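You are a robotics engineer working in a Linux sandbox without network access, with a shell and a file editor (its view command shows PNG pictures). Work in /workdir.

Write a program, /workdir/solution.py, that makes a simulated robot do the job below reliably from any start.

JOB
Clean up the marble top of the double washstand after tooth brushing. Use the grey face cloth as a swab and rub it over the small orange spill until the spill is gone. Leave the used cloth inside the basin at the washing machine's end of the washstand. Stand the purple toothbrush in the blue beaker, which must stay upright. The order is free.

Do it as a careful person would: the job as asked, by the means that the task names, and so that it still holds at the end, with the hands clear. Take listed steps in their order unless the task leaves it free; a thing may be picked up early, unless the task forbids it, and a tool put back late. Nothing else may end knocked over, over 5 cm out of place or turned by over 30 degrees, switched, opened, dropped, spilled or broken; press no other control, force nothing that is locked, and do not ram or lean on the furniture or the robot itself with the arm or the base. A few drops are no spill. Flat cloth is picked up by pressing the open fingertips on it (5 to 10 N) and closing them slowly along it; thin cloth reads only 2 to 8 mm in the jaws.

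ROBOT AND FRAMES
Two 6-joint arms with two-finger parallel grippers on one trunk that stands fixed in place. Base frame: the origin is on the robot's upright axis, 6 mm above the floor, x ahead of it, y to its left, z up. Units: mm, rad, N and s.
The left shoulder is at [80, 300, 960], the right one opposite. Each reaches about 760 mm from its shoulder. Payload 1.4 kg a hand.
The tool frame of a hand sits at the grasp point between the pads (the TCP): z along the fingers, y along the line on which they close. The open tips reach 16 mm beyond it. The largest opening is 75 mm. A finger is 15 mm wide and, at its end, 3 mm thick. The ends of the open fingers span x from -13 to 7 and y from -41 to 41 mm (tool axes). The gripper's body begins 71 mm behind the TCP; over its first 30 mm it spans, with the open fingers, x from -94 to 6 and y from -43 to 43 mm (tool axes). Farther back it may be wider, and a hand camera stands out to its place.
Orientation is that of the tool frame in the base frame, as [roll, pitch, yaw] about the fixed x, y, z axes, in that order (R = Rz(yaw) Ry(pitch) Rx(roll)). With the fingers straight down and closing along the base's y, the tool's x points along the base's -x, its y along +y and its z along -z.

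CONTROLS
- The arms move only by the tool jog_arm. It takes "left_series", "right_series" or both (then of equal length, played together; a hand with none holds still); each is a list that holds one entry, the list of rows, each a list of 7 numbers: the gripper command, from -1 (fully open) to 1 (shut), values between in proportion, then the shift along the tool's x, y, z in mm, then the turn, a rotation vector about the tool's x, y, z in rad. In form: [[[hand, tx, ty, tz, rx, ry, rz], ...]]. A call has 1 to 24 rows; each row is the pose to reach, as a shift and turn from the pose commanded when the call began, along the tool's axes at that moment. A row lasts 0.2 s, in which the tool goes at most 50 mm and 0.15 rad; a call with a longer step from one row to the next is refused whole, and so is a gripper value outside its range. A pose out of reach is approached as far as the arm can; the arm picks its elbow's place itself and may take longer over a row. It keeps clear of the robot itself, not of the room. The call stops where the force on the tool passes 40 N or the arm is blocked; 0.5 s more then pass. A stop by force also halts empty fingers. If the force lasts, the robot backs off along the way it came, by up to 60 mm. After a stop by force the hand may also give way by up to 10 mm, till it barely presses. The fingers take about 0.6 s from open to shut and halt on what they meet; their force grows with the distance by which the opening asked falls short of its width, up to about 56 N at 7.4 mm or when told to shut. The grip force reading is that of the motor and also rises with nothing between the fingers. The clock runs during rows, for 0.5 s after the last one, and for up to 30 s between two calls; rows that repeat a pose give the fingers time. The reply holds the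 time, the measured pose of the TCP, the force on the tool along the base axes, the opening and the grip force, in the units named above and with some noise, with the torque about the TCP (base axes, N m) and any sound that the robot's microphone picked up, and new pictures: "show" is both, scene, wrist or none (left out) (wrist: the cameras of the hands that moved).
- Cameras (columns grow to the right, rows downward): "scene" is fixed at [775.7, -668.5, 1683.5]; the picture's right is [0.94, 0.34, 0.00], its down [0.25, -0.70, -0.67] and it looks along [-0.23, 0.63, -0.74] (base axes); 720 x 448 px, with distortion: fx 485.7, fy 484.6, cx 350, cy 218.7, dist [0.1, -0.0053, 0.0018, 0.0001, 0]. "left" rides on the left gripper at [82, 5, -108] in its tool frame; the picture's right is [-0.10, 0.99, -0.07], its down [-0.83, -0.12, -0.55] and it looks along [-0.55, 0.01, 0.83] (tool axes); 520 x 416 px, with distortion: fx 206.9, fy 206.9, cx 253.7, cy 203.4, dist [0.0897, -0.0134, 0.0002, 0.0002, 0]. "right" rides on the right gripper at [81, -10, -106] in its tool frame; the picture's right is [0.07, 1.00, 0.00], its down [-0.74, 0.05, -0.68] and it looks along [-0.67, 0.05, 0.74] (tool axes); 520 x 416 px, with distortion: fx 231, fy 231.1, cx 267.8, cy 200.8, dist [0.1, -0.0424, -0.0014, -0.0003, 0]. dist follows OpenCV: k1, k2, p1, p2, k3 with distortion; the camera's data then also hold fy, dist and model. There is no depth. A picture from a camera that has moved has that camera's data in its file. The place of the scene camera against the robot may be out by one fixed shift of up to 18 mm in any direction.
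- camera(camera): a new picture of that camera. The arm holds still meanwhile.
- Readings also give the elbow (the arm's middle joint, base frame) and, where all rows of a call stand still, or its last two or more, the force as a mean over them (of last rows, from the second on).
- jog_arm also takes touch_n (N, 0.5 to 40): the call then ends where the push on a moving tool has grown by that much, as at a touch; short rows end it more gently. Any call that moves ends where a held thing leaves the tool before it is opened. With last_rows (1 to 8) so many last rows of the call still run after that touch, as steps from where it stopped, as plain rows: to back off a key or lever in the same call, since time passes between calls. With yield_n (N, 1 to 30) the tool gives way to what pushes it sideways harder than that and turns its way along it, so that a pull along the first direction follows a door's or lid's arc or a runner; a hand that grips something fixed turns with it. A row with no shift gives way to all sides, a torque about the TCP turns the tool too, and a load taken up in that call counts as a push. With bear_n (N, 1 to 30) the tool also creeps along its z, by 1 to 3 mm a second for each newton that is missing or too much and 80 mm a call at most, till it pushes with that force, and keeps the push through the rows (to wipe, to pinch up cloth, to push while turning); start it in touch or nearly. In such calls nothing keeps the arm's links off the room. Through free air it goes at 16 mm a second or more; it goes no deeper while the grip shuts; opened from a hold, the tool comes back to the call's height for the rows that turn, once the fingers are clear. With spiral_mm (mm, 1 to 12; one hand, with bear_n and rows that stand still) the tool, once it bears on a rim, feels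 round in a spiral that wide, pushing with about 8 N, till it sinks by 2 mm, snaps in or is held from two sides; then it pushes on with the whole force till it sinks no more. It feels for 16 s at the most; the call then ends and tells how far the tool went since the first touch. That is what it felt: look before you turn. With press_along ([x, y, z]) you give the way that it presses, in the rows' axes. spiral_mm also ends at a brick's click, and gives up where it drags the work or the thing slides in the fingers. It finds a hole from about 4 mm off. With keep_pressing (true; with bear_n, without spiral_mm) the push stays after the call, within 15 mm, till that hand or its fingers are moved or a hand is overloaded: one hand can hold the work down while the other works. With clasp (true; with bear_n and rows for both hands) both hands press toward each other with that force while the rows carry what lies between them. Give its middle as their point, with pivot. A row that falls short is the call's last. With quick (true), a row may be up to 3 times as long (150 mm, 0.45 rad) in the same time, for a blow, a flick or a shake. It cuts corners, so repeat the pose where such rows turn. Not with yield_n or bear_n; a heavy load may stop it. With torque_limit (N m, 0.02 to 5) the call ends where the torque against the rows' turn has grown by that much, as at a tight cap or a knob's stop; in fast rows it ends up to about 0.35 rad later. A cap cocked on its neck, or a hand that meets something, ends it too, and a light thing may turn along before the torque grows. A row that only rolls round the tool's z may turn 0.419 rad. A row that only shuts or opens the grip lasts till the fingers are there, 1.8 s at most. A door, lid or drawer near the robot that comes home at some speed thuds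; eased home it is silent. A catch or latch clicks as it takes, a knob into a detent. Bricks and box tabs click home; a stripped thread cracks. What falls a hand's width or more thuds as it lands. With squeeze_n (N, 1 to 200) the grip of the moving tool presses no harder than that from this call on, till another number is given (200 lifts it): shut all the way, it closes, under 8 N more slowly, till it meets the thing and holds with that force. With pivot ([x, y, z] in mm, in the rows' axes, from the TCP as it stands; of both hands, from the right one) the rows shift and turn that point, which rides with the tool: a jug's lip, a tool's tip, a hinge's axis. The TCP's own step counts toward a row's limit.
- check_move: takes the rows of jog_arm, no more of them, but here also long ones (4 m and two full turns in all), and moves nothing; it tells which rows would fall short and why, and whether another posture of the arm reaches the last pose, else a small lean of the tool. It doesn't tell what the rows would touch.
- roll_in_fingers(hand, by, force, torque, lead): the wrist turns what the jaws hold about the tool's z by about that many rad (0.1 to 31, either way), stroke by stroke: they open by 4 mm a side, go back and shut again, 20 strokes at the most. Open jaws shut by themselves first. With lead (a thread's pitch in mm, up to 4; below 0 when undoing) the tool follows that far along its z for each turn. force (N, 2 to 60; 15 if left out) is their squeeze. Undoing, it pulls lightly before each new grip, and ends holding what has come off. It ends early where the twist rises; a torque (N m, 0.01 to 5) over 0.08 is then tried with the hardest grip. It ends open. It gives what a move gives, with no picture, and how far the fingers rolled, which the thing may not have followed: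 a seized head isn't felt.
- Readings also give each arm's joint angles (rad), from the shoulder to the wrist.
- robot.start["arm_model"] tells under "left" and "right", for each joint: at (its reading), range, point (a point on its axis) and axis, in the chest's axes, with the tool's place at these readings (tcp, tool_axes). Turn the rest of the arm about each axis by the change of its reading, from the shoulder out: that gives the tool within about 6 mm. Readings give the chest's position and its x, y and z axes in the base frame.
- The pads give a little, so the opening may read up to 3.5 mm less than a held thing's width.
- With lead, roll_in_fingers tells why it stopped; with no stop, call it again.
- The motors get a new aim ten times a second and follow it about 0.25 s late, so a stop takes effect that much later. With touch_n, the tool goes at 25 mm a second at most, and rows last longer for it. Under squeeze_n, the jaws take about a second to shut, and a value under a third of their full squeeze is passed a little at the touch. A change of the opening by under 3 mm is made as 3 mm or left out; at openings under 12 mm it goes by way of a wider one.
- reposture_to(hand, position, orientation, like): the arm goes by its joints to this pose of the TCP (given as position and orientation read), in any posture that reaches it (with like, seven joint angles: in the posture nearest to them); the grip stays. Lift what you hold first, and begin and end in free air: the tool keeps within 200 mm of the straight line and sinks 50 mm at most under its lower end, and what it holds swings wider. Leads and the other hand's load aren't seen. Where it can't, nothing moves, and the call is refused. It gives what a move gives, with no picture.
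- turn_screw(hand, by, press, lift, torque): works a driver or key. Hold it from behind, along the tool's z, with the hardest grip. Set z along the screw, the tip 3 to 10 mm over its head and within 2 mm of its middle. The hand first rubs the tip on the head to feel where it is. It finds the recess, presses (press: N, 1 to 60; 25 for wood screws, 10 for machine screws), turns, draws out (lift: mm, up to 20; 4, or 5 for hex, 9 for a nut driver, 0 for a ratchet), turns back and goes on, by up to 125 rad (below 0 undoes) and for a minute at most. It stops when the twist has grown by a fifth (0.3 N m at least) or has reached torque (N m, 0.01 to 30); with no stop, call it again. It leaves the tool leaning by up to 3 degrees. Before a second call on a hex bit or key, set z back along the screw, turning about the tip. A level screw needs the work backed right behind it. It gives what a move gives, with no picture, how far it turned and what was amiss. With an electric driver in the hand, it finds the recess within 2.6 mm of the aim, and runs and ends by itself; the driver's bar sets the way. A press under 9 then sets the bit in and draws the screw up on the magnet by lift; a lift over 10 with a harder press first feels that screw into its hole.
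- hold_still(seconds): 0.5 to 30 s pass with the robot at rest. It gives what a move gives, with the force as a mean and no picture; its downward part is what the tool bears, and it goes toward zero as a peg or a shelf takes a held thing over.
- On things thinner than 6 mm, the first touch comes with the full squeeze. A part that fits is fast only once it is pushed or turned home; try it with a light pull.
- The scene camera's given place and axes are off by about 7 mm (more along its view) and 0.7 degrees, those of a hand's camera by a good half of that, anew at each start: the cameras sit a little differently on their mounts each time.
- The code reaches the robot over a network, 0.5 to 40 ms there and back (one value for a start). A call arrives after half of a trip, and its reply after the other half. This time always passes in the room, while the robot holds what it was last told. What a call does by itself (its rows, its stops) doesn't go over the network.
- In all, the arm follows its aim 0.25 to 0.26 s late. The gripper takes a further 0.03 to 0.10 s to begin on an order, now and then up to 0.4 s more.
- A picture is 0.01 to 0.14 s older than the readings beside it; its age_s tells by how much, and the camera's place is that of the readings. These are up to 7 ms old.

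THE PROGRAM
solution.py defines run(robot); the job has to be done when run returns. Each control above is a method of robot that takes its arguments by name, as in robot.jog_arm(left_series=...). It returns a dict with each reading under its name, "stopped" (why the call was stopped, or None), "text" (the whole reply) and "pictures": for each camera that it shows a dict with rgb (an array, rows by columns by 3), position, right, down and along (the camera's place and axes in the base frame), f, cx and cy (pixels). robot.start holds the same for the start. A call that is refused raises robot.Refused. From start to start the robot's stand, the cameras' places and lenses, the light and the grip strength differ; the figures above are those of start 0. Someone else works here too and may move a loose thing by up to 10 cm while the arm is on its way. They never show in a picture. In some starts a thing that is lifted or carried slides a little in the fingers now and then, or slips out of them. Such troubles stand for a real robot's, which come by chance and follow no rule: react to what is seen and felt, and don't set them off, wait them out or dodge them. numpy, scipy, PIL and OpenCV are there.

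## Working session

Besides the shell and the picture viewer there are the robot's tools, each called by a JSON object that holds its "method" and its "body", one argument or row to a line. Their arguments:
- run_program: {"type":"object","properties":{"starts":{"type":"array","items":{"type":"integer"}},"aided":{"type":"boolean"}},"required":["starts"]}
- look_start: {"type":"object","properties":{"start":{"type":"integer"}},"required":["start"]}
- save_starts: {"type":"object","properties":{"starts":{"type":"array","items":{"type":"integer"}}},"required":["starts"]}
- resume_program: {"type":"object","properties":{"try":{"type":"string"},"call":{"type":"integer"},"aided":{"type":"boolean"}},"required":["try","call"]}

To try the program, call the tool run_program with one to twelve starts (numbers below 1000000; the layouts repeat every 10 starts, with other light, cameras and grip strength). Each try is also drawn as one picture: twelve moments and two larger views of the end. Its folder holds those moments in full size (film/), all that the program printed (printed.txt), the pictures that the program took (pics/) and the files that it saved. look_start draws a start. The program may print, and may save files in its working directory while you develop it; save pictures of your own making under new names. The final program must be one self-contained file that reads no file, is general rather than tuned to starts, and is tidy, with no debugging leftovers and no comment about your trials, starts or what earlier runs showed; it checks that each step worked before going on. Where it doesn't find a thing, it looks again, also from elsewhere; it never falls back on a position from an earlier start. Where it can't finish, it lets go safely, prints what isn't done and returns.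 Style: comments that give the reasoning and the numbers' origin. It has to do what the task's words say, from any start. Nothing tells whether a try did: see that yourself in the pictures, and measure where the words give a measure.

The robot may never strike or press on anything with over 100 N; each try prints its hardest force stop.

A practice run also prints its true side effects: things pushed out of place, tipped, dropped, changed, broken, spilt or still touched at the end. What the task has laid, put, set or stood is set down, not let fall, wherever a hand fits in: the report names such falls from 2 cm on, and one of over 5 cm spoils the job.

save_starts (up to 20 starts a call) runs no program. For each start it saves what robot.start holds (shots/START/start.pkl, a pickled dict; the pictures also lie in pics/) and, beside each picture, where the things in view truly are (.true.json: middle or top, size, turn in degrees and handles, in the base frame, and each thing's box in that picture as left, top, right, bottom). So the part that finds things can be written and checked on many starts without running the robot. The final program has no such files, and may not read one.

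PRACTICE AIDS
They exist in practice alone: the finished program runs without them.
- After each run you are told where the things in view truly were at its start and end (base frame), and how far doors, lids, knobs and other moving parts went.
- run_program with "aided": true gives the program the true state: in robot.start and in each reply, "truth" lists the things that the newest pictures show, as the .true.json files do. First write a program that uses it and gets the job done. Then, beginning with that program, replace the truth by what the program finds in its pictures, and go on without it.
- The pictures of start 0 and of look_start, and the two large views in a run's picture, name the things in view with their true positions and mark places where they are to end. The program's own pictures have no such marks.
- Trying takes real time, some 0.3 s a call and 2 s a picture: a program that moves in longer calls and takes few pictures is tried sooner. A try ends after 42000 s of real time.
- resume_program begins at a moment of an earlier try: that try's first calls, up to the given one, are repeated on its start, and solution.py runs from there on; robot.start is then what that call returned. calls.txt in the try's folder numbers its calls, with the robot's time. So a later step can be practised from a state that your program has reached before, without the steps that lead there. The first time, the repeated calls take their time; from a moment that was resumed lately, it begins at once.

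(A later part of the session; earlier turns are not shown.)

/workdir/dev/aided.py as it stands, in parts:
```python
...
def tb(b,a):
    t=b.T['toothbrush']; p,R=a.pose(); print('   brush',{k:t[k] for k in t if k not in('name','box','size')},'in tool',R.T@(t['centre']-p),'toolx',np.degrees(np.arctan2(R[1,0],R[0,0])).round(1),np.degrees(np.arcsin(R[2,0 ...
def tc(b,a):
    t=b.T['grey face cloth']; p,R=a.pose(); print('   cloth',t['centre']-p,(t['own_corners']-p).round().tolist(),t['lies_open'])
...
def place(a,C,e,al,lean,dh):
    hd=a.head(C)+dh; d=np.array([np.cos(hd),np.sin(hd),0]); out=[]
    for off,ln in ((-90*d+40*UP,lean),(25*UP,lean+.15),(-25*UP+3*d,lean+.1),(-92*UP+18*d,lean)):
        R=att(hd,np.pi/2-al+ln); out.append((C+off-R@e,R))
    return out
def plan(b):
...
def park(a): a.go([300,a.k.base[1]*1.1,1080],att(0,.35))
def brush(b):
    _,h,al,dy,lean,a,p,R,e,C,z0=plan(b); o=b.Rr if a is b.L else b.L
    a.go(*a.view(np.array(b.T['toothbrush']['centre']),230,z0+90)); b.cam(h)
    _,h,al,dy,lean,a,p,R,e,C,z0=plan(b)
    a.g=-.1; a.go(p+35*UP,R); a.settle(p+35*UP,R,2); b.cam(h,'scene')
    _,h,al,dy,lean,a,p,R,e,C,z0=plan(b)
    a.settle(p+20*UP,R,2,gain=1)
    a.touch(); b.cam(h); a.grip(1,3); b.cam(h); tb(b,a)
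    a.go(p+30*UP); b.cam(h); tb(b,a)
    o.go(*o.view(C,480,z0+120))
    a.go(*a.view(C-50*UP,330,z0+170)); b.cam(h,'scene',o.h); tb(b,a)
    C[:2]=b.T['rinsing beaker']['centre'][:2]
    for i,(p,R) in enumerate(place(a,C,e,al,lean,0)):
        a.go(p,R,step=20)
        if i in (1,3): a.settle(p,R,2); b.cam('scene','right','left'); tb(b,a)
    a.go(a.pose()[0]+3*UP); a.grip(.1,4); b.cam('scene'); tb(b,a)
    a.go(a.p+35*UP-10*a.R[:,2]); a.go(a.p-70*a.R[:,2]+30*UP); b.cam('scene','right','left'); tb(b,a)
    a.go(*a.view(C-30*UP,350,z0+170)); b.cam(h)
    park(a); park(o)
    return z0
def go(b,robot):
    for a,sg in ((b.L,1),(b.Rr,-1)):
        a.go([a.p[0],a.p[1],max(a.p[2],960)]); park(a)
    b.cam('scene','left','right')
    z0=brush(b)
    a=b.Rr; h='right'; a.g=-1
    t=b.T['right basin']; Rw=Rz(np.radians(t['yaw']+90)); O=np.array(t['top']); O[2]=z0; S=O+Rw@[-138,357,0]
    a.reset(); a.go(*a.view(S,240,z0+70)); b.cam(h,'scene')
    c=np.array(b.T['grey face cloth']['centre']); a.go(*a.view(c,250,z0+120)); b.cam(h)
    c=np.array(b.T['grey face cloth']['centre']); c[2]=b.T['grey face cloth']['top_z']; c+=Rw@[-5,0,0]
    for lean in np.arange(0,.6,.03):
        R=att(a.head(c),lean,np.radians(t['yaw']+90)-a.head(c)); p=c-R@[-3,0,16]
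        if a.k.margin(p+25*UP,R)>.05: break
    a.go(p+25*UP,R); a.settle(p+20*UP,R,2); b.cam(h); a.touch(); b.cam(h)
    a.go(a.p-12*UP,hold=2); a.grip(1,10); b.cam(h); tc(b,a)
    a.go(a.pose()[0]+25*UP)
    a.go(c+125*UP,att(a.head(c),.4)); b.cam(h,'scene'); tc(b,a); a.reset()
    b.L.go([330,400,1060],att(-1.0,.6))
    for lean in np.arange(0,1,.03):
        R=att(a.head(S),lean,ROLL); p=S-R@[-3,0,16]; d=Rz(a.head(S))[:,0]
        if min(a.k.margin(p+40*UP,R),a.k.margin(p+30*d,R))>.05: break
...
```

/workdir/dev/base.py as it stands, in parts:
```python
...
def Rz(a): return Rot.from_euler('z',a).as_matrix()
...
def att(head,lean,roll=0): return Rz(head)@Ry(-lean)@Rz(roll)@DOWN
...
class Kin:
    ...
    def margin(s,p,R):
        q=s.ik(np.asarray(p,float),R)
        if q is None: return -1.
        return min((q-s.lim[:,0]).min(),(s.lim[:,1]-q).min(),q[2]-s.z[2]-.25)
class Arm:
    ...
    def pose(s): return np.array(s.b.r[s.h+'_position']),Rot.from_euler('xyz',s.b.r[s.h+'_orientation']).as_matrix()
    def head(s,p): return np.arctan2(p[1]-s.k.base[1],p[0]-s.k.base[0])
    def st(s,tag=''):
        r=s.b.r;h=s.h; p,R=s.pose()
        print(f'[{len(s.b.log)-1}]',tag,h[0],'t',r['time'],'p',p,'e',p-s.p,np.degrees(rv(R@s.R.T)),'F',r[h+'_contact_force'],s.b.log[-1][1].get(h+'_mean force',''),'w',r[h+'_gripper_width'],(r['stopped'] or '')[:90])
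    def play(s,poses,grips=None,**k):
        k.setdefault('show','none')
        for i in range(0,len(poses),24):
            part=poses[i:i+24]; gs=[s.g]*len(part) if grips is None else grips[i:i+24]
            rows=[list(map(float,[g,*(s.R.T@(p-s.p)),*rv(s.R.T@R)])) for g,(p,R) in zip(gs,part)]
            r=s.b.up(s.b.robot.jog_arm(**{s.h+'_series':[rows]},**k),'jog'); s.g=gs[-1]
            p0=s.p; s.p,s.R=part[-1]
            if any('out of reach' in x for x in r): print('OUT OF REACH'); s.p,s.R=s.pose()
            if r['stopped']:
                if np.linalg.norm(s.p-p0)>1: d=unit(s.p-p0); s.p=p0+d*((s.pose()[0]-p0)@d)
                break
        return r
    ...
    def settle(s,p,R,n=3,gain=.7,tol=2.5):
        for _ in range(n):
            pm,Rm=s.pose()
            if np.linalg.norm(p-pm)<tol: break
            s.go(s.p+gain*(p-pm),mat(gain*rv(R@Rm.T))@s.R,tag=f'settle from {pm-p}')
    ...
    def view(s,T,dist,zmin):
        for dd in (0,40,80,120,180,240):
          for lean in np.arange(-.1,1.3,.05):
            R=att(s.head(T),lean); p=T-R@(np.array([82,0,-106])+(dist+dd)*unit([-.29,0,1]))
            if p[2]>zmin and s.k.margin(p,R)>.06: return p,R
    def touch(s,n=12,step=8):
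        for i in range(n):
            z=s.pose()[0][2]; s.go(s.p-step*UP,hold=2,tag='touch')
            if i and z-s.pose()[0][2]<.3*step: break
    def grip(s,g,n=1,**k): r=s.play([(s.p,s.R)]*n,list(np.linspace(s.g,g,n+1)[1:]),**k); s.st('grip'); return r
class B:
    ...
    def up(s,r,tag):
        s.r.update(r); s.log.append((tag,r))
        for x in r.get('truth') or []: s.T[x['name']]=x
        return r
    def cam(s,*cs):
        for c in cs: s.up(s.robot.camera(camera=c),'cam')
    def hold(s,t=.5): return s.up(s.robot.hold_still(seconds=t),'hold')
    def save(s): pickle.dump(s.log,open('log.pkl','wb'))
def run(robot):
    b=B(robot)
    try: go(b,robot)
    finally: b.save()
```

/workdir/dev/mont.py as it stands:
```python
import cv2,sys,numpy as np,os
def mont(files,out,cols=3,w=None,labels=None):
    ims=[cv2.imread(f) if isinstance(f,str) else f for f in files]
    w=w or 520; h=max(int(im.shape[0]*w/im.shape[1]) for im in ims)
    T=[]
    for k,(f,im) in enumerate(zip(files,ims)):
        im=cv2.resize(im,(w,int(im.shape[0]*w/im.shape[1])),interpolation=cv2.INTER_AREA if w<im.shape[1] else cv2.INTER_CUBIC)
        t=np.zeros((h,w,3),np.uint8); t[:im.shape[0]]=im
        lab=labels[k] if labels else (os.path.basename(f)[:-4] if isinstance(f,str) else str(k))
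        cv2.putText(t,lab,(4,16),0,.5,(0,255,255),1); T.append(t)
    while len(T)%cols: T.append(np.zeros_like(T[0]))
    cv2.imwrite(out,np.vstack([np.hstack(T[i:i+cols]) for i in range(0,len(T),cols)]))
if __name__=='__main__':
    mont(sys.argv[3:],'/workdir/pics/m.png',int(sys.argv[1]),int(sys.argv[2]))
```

{"method": "run_program", "body": {
  "starts": [0],
  "aided": true
}}

```text
start 0: the program ran to its end; ended at 117 s after 122 calls; force stops 0; side effects: none; picture: runs/006_start0/film.png
truly, at the start (base frame, mm): grey face cloth middle [441.0, -315.0, 862.0], its own corners [[398.0, -251.0, 824.0], [398.0, -382.0, 823.0], [509.0, -373.0, 871.0], [502.0, -244.0, 871.0]], 75% lying open; right basin top [654.0, -308.0, 738.0], turned -87.0 degrees; toothbrush middle [410.0, 174.0, 867.0], turned -89.0 degrees; rinsing beaker middle [739.0, 83.0, 912.0], turned -72.0 degrees; right basin stopper middle [674.0, -307.0, 751.0], slid to 15.0 (shut 0.0, open 15.0); top vanity drawer middle [576.0, 68.0, 745.0], slid to 0.0 (shut 0.0, open 336.0); left basin stopper middle [637.0, 462.0, 751.0], slid to 15.0 (shut 0.0, open 15.0); right basin tap lever middle [806.0, -322.0, 1000.0], turned to -0.0 degrees (shut 0.0, open 28.0)
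truly, at the end (base frame, mm): grey face cloth middle [613.0, -258.0, 755.0], its own corners [[615.0, -309.0, 739.0], [637.0, -304.0, 739.0], [656.0, -180.0, 756.0], [560.0, -202.0, 779.0]], 55% lying open; right basin top [654.0, -308.0, 738.0], turned -87.0 degrees; toothbrush middle [716.0, 90.0, 943.0], turned 164.0 degrees; rinsing beaker middle [739.0, 83.0, 912.0], turned -72.0 degrees
truly, parts that move: right basin stopper slides from 0 (shut) to 15 (open) mm: 15 at the start, 15 to 15 on the way, 15 at the end; top vanity drawer slides from 0 (shut) to 336 (open) mm: 0 at the start, 0 to 0 on the way, 0 at the end; left basin stopper slides from 0 (shut) to 15 (open) mm: 15 at the start, 15 to 15 on the way, 15 at the end; right basin tap lever turns from 0 (shut) to 28 (open) degrees: -0 at the start, -0 to -0 on the way, -0 at the end; left basin tap lever turns from 0 (shut) to 28 (open) degrees: -0 at the start, -0 to -0 on the way, -0 at the end; second vanity drawer slides from 0 (shut) to 336 (open) mm: 0 at the start, 0 to 0 on the way, 0 at the end; lavender soap pump slides from 0 (shut) to 12 (open) mm: -0 at the start, -0 to -0 on the way, -0 at the end; left basin tap head turns from -60 (shut) to 60 (open) degrees: 58 at the start, 58 to 58 on the way, 58 at the end
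2 885.5] e [ 4.4  1.6 13.4] [ 1.  -1.5 -0.5] F [3.2, 4.3, 5.4] [4.57, 4.29, 5.38] w 2.0 
   cloth [  2.5  -7.2 -15.5] [[42.0, -59.0, -24.0], [42.0, -44.0, -24.0], [-38.0, 65.0, -24.0], [-54.0, -1.0, -20.0]] 0.45
[91] wipe r t 85.9 p [516.8  41.4 883.7] e [21.7  5.8 -1.8] [ 3.1 -6.7 -0.8] F [-8.1, -8.5, 7.8]  w 2.0 
   cloth [  7.2  -6.4 -14.7] [[49.0, -59.0, -24.0], [53.0, -35.0, -23.0], [-40.0, 63.0, -24.0], [-51.0, -1.0, -24.0]] 0.47
[94]  r t 87.3 p [436.1 -15.7 947.2] e [  4.1  -2.1 -48.3] [-0.8  0.2 -0.4] F [5.1, 3.2, 1.2]  w 2.0 
   cloth [  1.9  -8.3 -34.2] [[45.0, -60.0, -69.0], [56.0, -26.0, -87.0], [-53.0, 53.0, -35.0], [-52.0, 1.0, -29.0]] 0.25
[98]  r t 89.6 p [497.2  39.3 885.9] e [  2.1   3.7 -29.6] [ 1.4 -2.  -0.4] F [-6.7, -5.3, 2.3]  w 2.0 
[99] touch r t 90.7 p [499.2  39.8 885.5] e [  4.1   4.2 -22. ] [ 1.6 -2.3 -0.4] F [0.9, 1.0, 6.6] [0.08, 1.36, 6.81] w 2.0 
[100] touch r t 91.8 p [501.6  41.2 885.1] e [  6.5   5.6 -14.4] [ 1.8 -3.2 -0.6] F [0.0, 1.3, 8.6] [0.44, 2.18, 8.35] w 2.0 
[101] wipe r t 97.2 p [516.9  44.7 884.7] e [21.8  9.1 -0.4] [ 4.  -7.  -0.8] F [-7.7, -6.7, 9.1]  w 2.0 
   cloth [ -2.9 -15.7 -14.7] [[30.0, -79.0, -20.0], [9.0, -84.0, -25.0], [-56.0, 47.0, -23.0], [-50.0, -2.0, -25.0]] 0.34
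[104]  r t 98.6 p [432.1 -15.2 944.3] e [  0.1  -1.6 -50.8] [-0.7  0.2 -0.3] F [3.7, 2.5, 0.1]  w 2.0 
   cloth [  2.9  -9.8 -32.3] [[45.0, -60.0, -72.0], [44.0, -46.0, -84.0], [-48.0, 55.0, -35.0], [-51.0, 1.0, -30.0]] 0.22
[108]  r t 101.3 p [ 622.7 -265.8  948.9] e [  0.8   1.9 -44.3] [-0.1 -0.4  1. ] F [-10.8, -1.5, -2.5]  w 2.0 
[111]  r t 102.5 p [ 622.4 -266.1  849.6] e [  0.5   1.6 -43.6] [-0.2 -1.2  0.4] F [-6.3, -1.4, 1.1]  w 2.0 
[112]  r t 104.5 p [ 629.8 -265.5  764.6] e [  7.9   2.2 -33.6] [-0.2 -2.3  0.2] F [-1.7, 0.0, 2.7]  w 2.0 
   cloth [ -2.8   5.5 -13.6] [[7.0, -58.0, -22.0], [7.0, -38.0, -26.0], [28.0, 82.0, -9.0], [-49.0, 38.0, -8.0]] 0.37
[115] grip r t 111.2 p [ 650.3 -265.   778.7] e [ 28.4   2.7 -19.5] [-0.4 -6.8  0.5] F [12.2, 2.4, 3.9] [-1.53, 0.08, 3.33] w 74.2 
   cloth [-22.3   7.  -27.7] [[-11.0, -54.0, -36.0], [-13.0, -39.0, -41.0], [6.0, 85.0, -25.0], [-68.0, 64.0, -18.0]] 0.42
[117]  r t 112.4 p [ 619.5 -267.6  833.4] e [ -2.4   0.1 -59.8] [-0.7  0.7  0.3] F [2.1, 0.5, -2.4]  w 74.6 
[119]  r t 113.6 p [ 621.3 -265.9  936. ] e [ -0.6   1.8 -57.2] [-0.1  0.9  0.1] F [-0.1, 0.1, -1.3]  w 74.6 
[121]  r t 116.9 p [ 301.6 -329.4 1031.5] e [  1.6   0.6 -48.5] [-0.5 -0.1  0.6] F [4.6, 0.5, 4.3]  w 74.6
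```

```bash
cd /workdir/runs/006_start0; grep -n '' printed.txt | sed -n '14,36p;48,75p' | cut -d: -f2- | cut -c1-170; cd pics;  python3 /workdir/dev/mont.py 4 390 $(ls *_right.png | tail -10|head -8) $(ls *_left.png | tail -6 | head -4)
```

```text
[17] touch l t 14.9 p [411.6 130.7 877.4] e [ 1.5 -1.2  8.9] [-0.4 -0.6  0.2] F [0.7, -0.2, 4.2] [0.62, -0.7, 4.11] w 40.9 
[18] touch l t 16.0 p [412.2 132.  876.6] e [ 2.1  0.1 16.1] [ 0.4 -1.3 -0.3] F [2.3, -3.6, 6.1] [2.56, -2.9, 6.63] w 40.9 
[20] grip l t 17.6 p [413.1 131.9 876.4] e [ 3.   0.  15.9] [ 0.5 -1.7 -0.4] F [-0.1, -2.2, 5.7] [1.22, -2.45, 5.7] w 7.6 
   brush {'centre': [414.0, 174.0, 868.0], 'yaw': -89.0, 'tilt': 2, 'foot_top_z': [859.0, 876.0]} in tool [36.2  0.8 23.1] toolx 90.7 21.2
[22]  l t 18.5 p [410.4 131.7 902.6] e [-0.3 -0.8 -4.5] [ 0.5  0.2 -0. ] F [-3.2, 2.1, -2.0]  w 7.6 
   brush {'centre': [411.0, 173.0, 892.0], 'yaw': -89.0, 'tilt': 0, 'foot_top_z': [884.0, 901.0]} in tool [34.7  1.1 24.8] toolx 90.3 21.2
[24]  r t 21.2 p [ 475.9  -69.7 1160.1] e [-1.1 -4.9  0.6] [ 0.2 -0.2 -0.7] F [-8.5, -5.0, -9.5]  w 74.9 
[25]  l t 24.7 p [ 588.7  129.7 1044.7] e [ 0.4 -1.5 -9.2] [ 0.5  1.2 -0.8] F [-1.3, -1.2, -1.6]  w 5.0 
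   brush {'centre': [580.0, 133.0, 999.0], 'yaw': -22.0, 'tilt': 63, 'foot_top_z': [914.0, 1084.0]} in tool [38.7  0.3 26. ] toolx 161.3 -44.6
[29]  l t 26.5 p [ 612.8  122.9 1120.6] e [ 2.9 -1.3 -8.5] [ 0.4  1.  -0.1] F [5.1, -1.2, 2.3]  w 5.0 
[30]  l t 27.9 p [ 674.4  103.9 1104.7] e [-3.9  1.5 -1.2] [ 0.3  0.9 -0.1] F [-8.8, 2.8, -0.7]  w 5.0 
[31] settle from [-3.9  1.5 -1.2] l t 28.6 p [ 677.7  102.8 1106.3] e [-3.4  1.5 -0.5] [ 0.2  0.7 -0. ] F [-3.4, 0.5, 0.6]  w 5.0 
   brush {'centre': [704.0, 95.0, 1065.0], 'yaw': 165.0, 'tilt': 112, 'foot_top_z': [977.0, 1153.0]} in tool [42.6  0.6 25.4] toolx -17.7 -87.2
[35]  l t 29.8 p [ 686.1   99.4 1067.4] e [-0.7 -0.3  8.4] [-0.2 -0.5 -0. ] F [-0.4, 0.1, 0.5]  w 5.0 
[36]  l t 31.3 p [710.6  91.2 999.7] e [-2.2 -0.2  2.6] [-0.1 -0.3 -0. ] F [-11.0, 4.4, -0.2]  w 5.0 
[37] settle from [-2.2 -0.2  2.6] l t 32.0 p [712.4  91.3 997.7] e [-2.  -0.2  2.4] [-0.2 -0.5 -0.1] F [-6.7, 1.2, 0.2]  w 5.0 
   brush {'centre': [733.0, 86.0, 953.0], 'yaw': 167.0, 'tilt': 103, 'foot_top_z': [862.0, 1043.0]} in tool [42.5  1.3 25.4] toolx 162.5 -84.6
[41]  l t 32.8 p [712.4  91.5 998.5] e [ 0.   0.2 -2.2] [-0.2 -0.5 -0.1] F [0.5, -0.5, -1.0]  w 5.0 
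[42] grip l t 34.4 p [711.6  91.5 995.8] e [-0.8  0.2 -4.9] [ 0.   0.2 -0.1] F [-2.5, 0.0, -2.1] [-1.76, 0.27, -1.38] w 34.3 
   brush {'centre': [716.0, 90.0, 943.0], 'yaw': 164.0, 'tilt': 121, 'foot_top_z': [860.0, 1025.0]} in tool [52.  -0.  10.3] toolx 162.6 -83.8
[44]  l t 35.3 p [ 703.3   92.9 1023.1] e [  0.4  -1.4 -13.6] [ 0.3  1.1 -0.1] F [-0.9, 1.0, -5.4]  w 34.3 
[45]  l t 36.5 p [ 638.4  114.5 1069.2] e [ 1.8 -1.  -4.8] [ 0.2  0.8 -0.1] F [7.4, -2.8, 1.0]  w 34.3 
   brush {'centre': [716.0, 90.0, 943.0], 'yaw': 164.0, 'tilt': 121, 'foot_top_z': [860.0, 1025.0]} in tool [115.7   0.5  95.8] toolx 162.5 -83.2
[65] touch r t 56.4 p [ 435.1 -315.6  888.5] e [1.7 0.1 5.1] [-0.1 -0.6 -0.2] F [0.7, 0.0, 2.7] [-0.33, -0.12, 2.16] w 74.9 
[66] touch r t 57.5 p [ 434.3 -315.5  881. ] e [0.9 0.2 5.6] [-0.  -0.3 -0.1] F [1.4, 0.8, 3.0] [0.9, -0.01, 2.76] w 74.9 
[67] touch r t 58.6 p [ 429.3 -315.2  876.9] e [-4.1  0.5  9.5] [ 0.1  0.6 -0.1] F [0.6, -1.6, 4.0] [0.05, -0.35, 4.97] w 74.9 
[68] touch r t 59.7 p [ 429.7 -315.1  876.1] e [-3.7  0.6 16.7] [0.2 0.6 0.1] F [3.4, -0.7, 8.6] [3.51, -0.77, 8.84] w 74.9 
[70]  r t 60.9 p [ 429.9 -315.1  875.1] e [-3.5  0.6 27.7] [0.4 0.1 0.2] F [4.8, -1.7, 13.4] [5.06, -0.88, 13.85] w 74.9 
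[71] grip r t 63.7 p [ 428.1 -312.4  873.9] e [-5.3  3.3 26.5] [ 1.2  0.1 -0.1] F [-1.5, 0.3, 10.9] [0.17, 0.06, 11.5] w 2.3 
   cloth [ 4.9 -2.6 -6.9] [[-30.0, 56.0, -34.0], [-36.0, -64.0, -40.0], [68.0, -44.0, 4.0], [51.0, 45.0, 7.0]] 0.48
[73]  r t 64.6 p [ 423.1 -311.2  890.2] e [-5.   1.2 -8.7] [0.7 1.7 0. ] F [0.7, -0.8, -2.6]  w 2.0 
[74]  r t 66.0 p [ 436.1 -313.  1004.3] e [ 0.1  2.3 -1.7] [0.  0.6 0.6] F [1.6, 0.1, -0.7]  w 2.0 
   cloth [ 11.9   0.  -25.3] [[-26.0, 14.0, -91.0], [-17.0, -25.0, -99.0], [88.0, -7.0, -0.0], [50.0, 39.0, 5.0]] 0.3
[77] reset r t 66.8 p [ 436.1 -312.9 1004. ] e [ 0.   0.1 -0.3] [0.1 0.1 0.1] F [-0.3, -0.3, -1.0]  w 2.0 
joint path -0.07680929237643386
OUT OF REACH
[78]  l t 69.9 p [ 313.4  376.3 1062.6] e [0. 0. 0.] [0. 0. 0.] F [-1.1, -1.8, -2.4]  w 34.3 
lean 0.32999999999999996
[79]  r t 74.0 p [495.9  32.1 998.6] e [ 0.8 -3.5  4.5] [ 0.7 -0.3 -1. ] F [-7.9, -7.8, -4.2]  w 2.0 
   cloth [  0.1  -8.1 -34.6] [[25.0, -62.0, -84.0], [42.0, -40.0, -96.0], [-50.0, 55.0, -36.0], [-55.0, 3.0, -27.0]] 0.26
[83]  r t 76.0 p [497.4  35.4 910.4] e [ 2.3 -0.2  6.3] [ 0.8 -0.8 -0.5] F [5.0, 4.9, 1.9]  w 2.0 
[84] touch r t 77.1 p [497.   35.3 902.5] e [ 1.9 -0.3  6.4] [ 0.6 -0.7 -0.5] F [1.3, 1.5, 1.5] [1.39, 1.44, 1.42] w 2.0 
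[85] touch r t 78.2 p [497.8  36.2 896.4] e [2.7 0.6 8.3] [ 0.8 -0.8 -0.5] F [1.1, 1.0, 1.7] [0.73, 0.72, 1.98] w 2.0 
[86] touch r t 79.3 p [496.8  36.  886.8] e [1.7 0.4 6.7] [ 0.6 -0.7 -0.3] F [0.1, 0.9, 1.3] [1.32, 1.15, 1.74] w 2.0 
[87] touch r t 80.5 p [499.5  37.2 885.5] e [ 4.4  1.6 13.4] [ 1.  -1.5 -0.5] F [3.2, 4.3, 5.4] [4.57, 4.29, 5.38] w 2.0 
   cloth [  2.5  -7.2 -15.5] [[42.0, -59.0, -24.0], [42.0, -44.0, -24.0], [-38.0, 65.0, -24.0], [-54.0, -1.0, -20.0]] 0.45
[91] wipe r t 85.9 p [516.8  41.4 883.7] e [21.7  5.8 -1.8] [ 3.1 -6.7 -0.8] F [-8.1, -8.5, 7.8]  w 2.0 
   cloth [  7.2  -6.4 -14.7] [[49.0, -59.0, -24.0], [53.0, -35.0, -23.0], [-40.0, 63.0, -24.0], [-51.0, -1.0, -24.0]] 0.47
[94]  r t 87.3 p [436.1 -15.7 947.2] e [  4.1  -2.1 -48.3] [-0.8  0.2 -0.4] F [5.1, 3.2, 1.2]  w 2.0 
   cloth [  1.9  -8.3 -34.2] [[45.0, -60.0, -69.0], [56.0, -26.0, -87.0], [-53.0, 53.0, -35.0], [-52.0, 1.0, -29.0]] 0.25
[98]  r t 89.6 p [497.2  39.3 885.9] e [  2.1   3.7 -29.6] [ 1.4 -2.  -0.4] F [-6.7, -5.3, 2.3]  w 2.0 
```

View /workdir/pics/m.png

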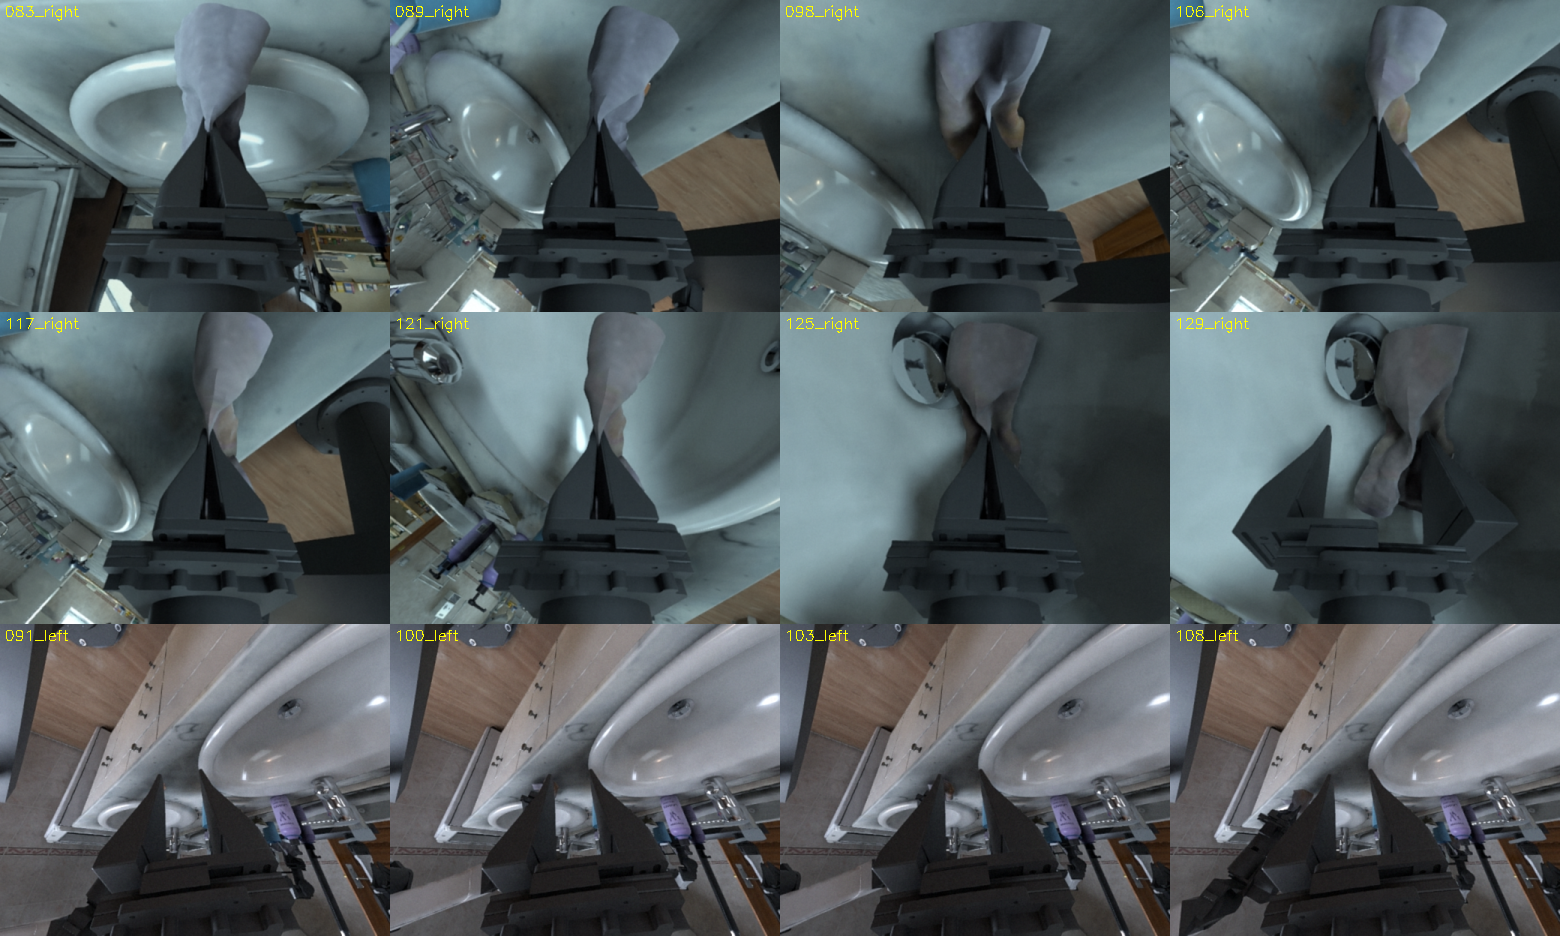

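```bash
cd /workdir; python3 - <<'E'
s=open('dev/base.py').read()
s=s.replace("""    b=B(robot)
    try: go(b,robot)
    finally: b.save()""","""    import sys,traceback
    b=B(robot); so=sys.stdout; sys.stdout=open('out.txt','w')
    try: go(b,robot)
    except Exception as e: traceback.print_exc(file=sys.stdout); print('CRASH',repr(e)[:100],file=so)
    finally: b.save(); sys.stdout.close(); sys.stdout=so""")
s=s.replace("s.b.up(s.b.robot.jog_arm(**{s.h+'_series':[rows]},**k),'jog')","s.b.up(s.b.robot.jog_arm(**{s.h+'_series':[rows]},**k),'jog')")
s=s.replace("def cam(s,*cs):\n        for c in cs: s.up(s.robot.camera(camera=c),'cam')","def cam(s,*cs,tag='cam'):\n        for c in cs: s.up(s.robot.camera(camera=c),tag)")
open('dev/base.py','w').write(s)
s=open('dev/aided.py').read()
s=s[:s.index('def brush(b)')]+'''
def brush(b):
    _,h,al,dy,lean,a,p,R,e,C,z0=plan(b); o=b.Rr if a is b.L else b.L
    a.go(*a.view(np.array(b.T['toothbrush']['centre']),230,z0+90)); b.cam(h,tag='brushview')
    _,h,al,dy,lean,a,p,R,e,C,z0=plan(b)
    a.g=-.1; a.go(p+35*UP,R); a.settle(p+35*UP,R,2); b.cam(h,tag='hover')
    _,h,al,dy,lean,a,p,R,e,C,z0=plan(b)
    a.settle(p+20*UP,R,2,gain=1)
    a.touch(); b.cam(h,tag='touch'); a.grip(1,3); tb(b,a)
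    a.go(p+30*UP); b.cam(h,tag='held'); tb(b,a)
    o.go(*o.view(C,480,z0+120))
    a.go(*a.view(C-50*UP,330,z0+170)); b.cam(h,tag='beakerview'); tb(b,a)
    C[:2]=b.T['rinsing beaker']['centre'][:2]
    for i,(p,R) in enumerate(place(a,C,e,al,lean,0)):
        a.go(p,R,step=20)
        if i==1: a.settle(p,R,2); b.cam('scene','right','left',tag='over'); tb(b,a)
        if i==3: a.settle(p,R,1); tb(b,a)
    a.go(a.pose()[0]+3*UP); a.grip(.1,4); tb(b,a)
    a.go(a.p+35*UP-10*a.R[:,2]); a.go(a.p-70*a.R[:,2]+30*UP); park(o); a.g=-1
    a.go(*a.view(C-30*UP,350,z0+200)); b.cam(h,'scene',tag='stood'); tb(b,a)
    park(a)
    return z0
def go(b,robot):
    for a,sg in ((b.L,1),(b.Rr,-1)):
        a.go([a.p[0],a.p[1],max(a.p[2],960)]); park(a)
    b.cam('scene','left','right',tag='park')
    z0=brush(b)
    a=b.Rr; h='right'; a.g=-1
    t=b.T['right basin']; Rw=Rz(np.radians(t['yaw']+90)); O=np.array(t['top']); O[2]=z0; S=O+Rw@[-138,357,0]
    a.go(*a.view(S,240,z0+70)); b.cam(h,tag='spillview')
    a.go(*a.view(O+[0,0,-110],380,z0+110)); b.cam(h,tag='basinview')
    c=np.array(b.T['grey face cloth']['centre']); a.go(*a.view(c,250,z0+120)); b.cam(h,tag='clothview')
    c=np.array(b.T['grey face cloth']['centre']); c[2]=b.T['grey face cloth']['top_z']; c+=Rw@[-5,0,0]
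    for lean in np.arange(0,.6,.03):
        R=att(a.head(c),lean,np.radians(t['yaw']+90)-a.head(c)); p=c-R@[-3,0,16]
        if a.k.margin(p+25*UP,R)>.05: break
    a.go(p+25*UP,R); b.cam(h,tag='clothhover'); a.touch()
    a.go(a.p-6*UP,hold=2); a.grip(1,10); tc(b,a)
    a.go(a.pose()[0]+25*UP)
    a.go(c+125*UP,att(a.head(c),.4)); b.cam(h,tag='clothheld'); tc(b,a)
    b.L.go(*b.L.view(S,480,z0+170)); b.cam('left','scene',tag='wiped')
    for lean in np.arange(0,1,.03):
        R=att(a.head(S),lean,ROLL); p=S-R@[-3,0,16]; d=Rz(a.head(S))[:,0]
        if min(a.k.margin(p+40*UP,R),a.k.margin(p+30*d,R))>.05: break
    print('lean',lean); Lp=(b.L.p,b.L.R); park(b.L); away=(a.p,a.R)
    for k in range(4):
        a.go(p+120*UP,att(a.head(S),lean+.2,ROLL))
        a.go(p+30*UP,R,step=15); a.touch(); tc(b,a); a.go(a.p-15*UP,hold=3); q=a.p
        a.play([(q+25*np.array([np.cos(t),np.sin(t),0])*(i<23),R) for i,t in enumerate(np.arange(24)*np.pi/6)]); a.st('wipe'); tc(b,a)
        a.go(p+120*UP,att(a.head(S),lean+.2,ROLL)); M=Rz(-.45); a.go(a.k.base+M@(a.p-a.k.base),M@a.R); b.cam('scene',tag='wiped')
    b.cam(h,tag='clothheld')
    D=O+Rw@[-15,55,-121]
    for lean in np.arange(0,1,.03):
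        R=att(a.head(D),lean,ROLL); p=D-R@[-3,0,16]
        if a.k.margin(p+140*UP,R)>.05: break
    a.go(p+240*UP,att(a.head(D),lean+.2,ROLL))
    a.go(p+140*UP,R); a.go(p+45*UP,R,step=15); a.touch(); tc(b,a); a.go(a.pose()[0]+22*UP); a.grip(0,4); tc(b,a)
    a.go(p+140*UP,R); a.g=-1; a.go(p+240*UP,att(a.head(D),lean+.2,ROLL)); a.go(*a.view(O+[0,0,-110],380,z0+110)); b.cam(h,tag='laid'); park(a); b.cam('scene',tag='laid')
    b.L.go(*Lp); b.cam('left',tag='wiped')
ROLL=1.5
'''
open('dev/aided.py','w').write(s)
E
cat dev/base.py dev/aided.py > solution.py
```

```text
(no output)
```

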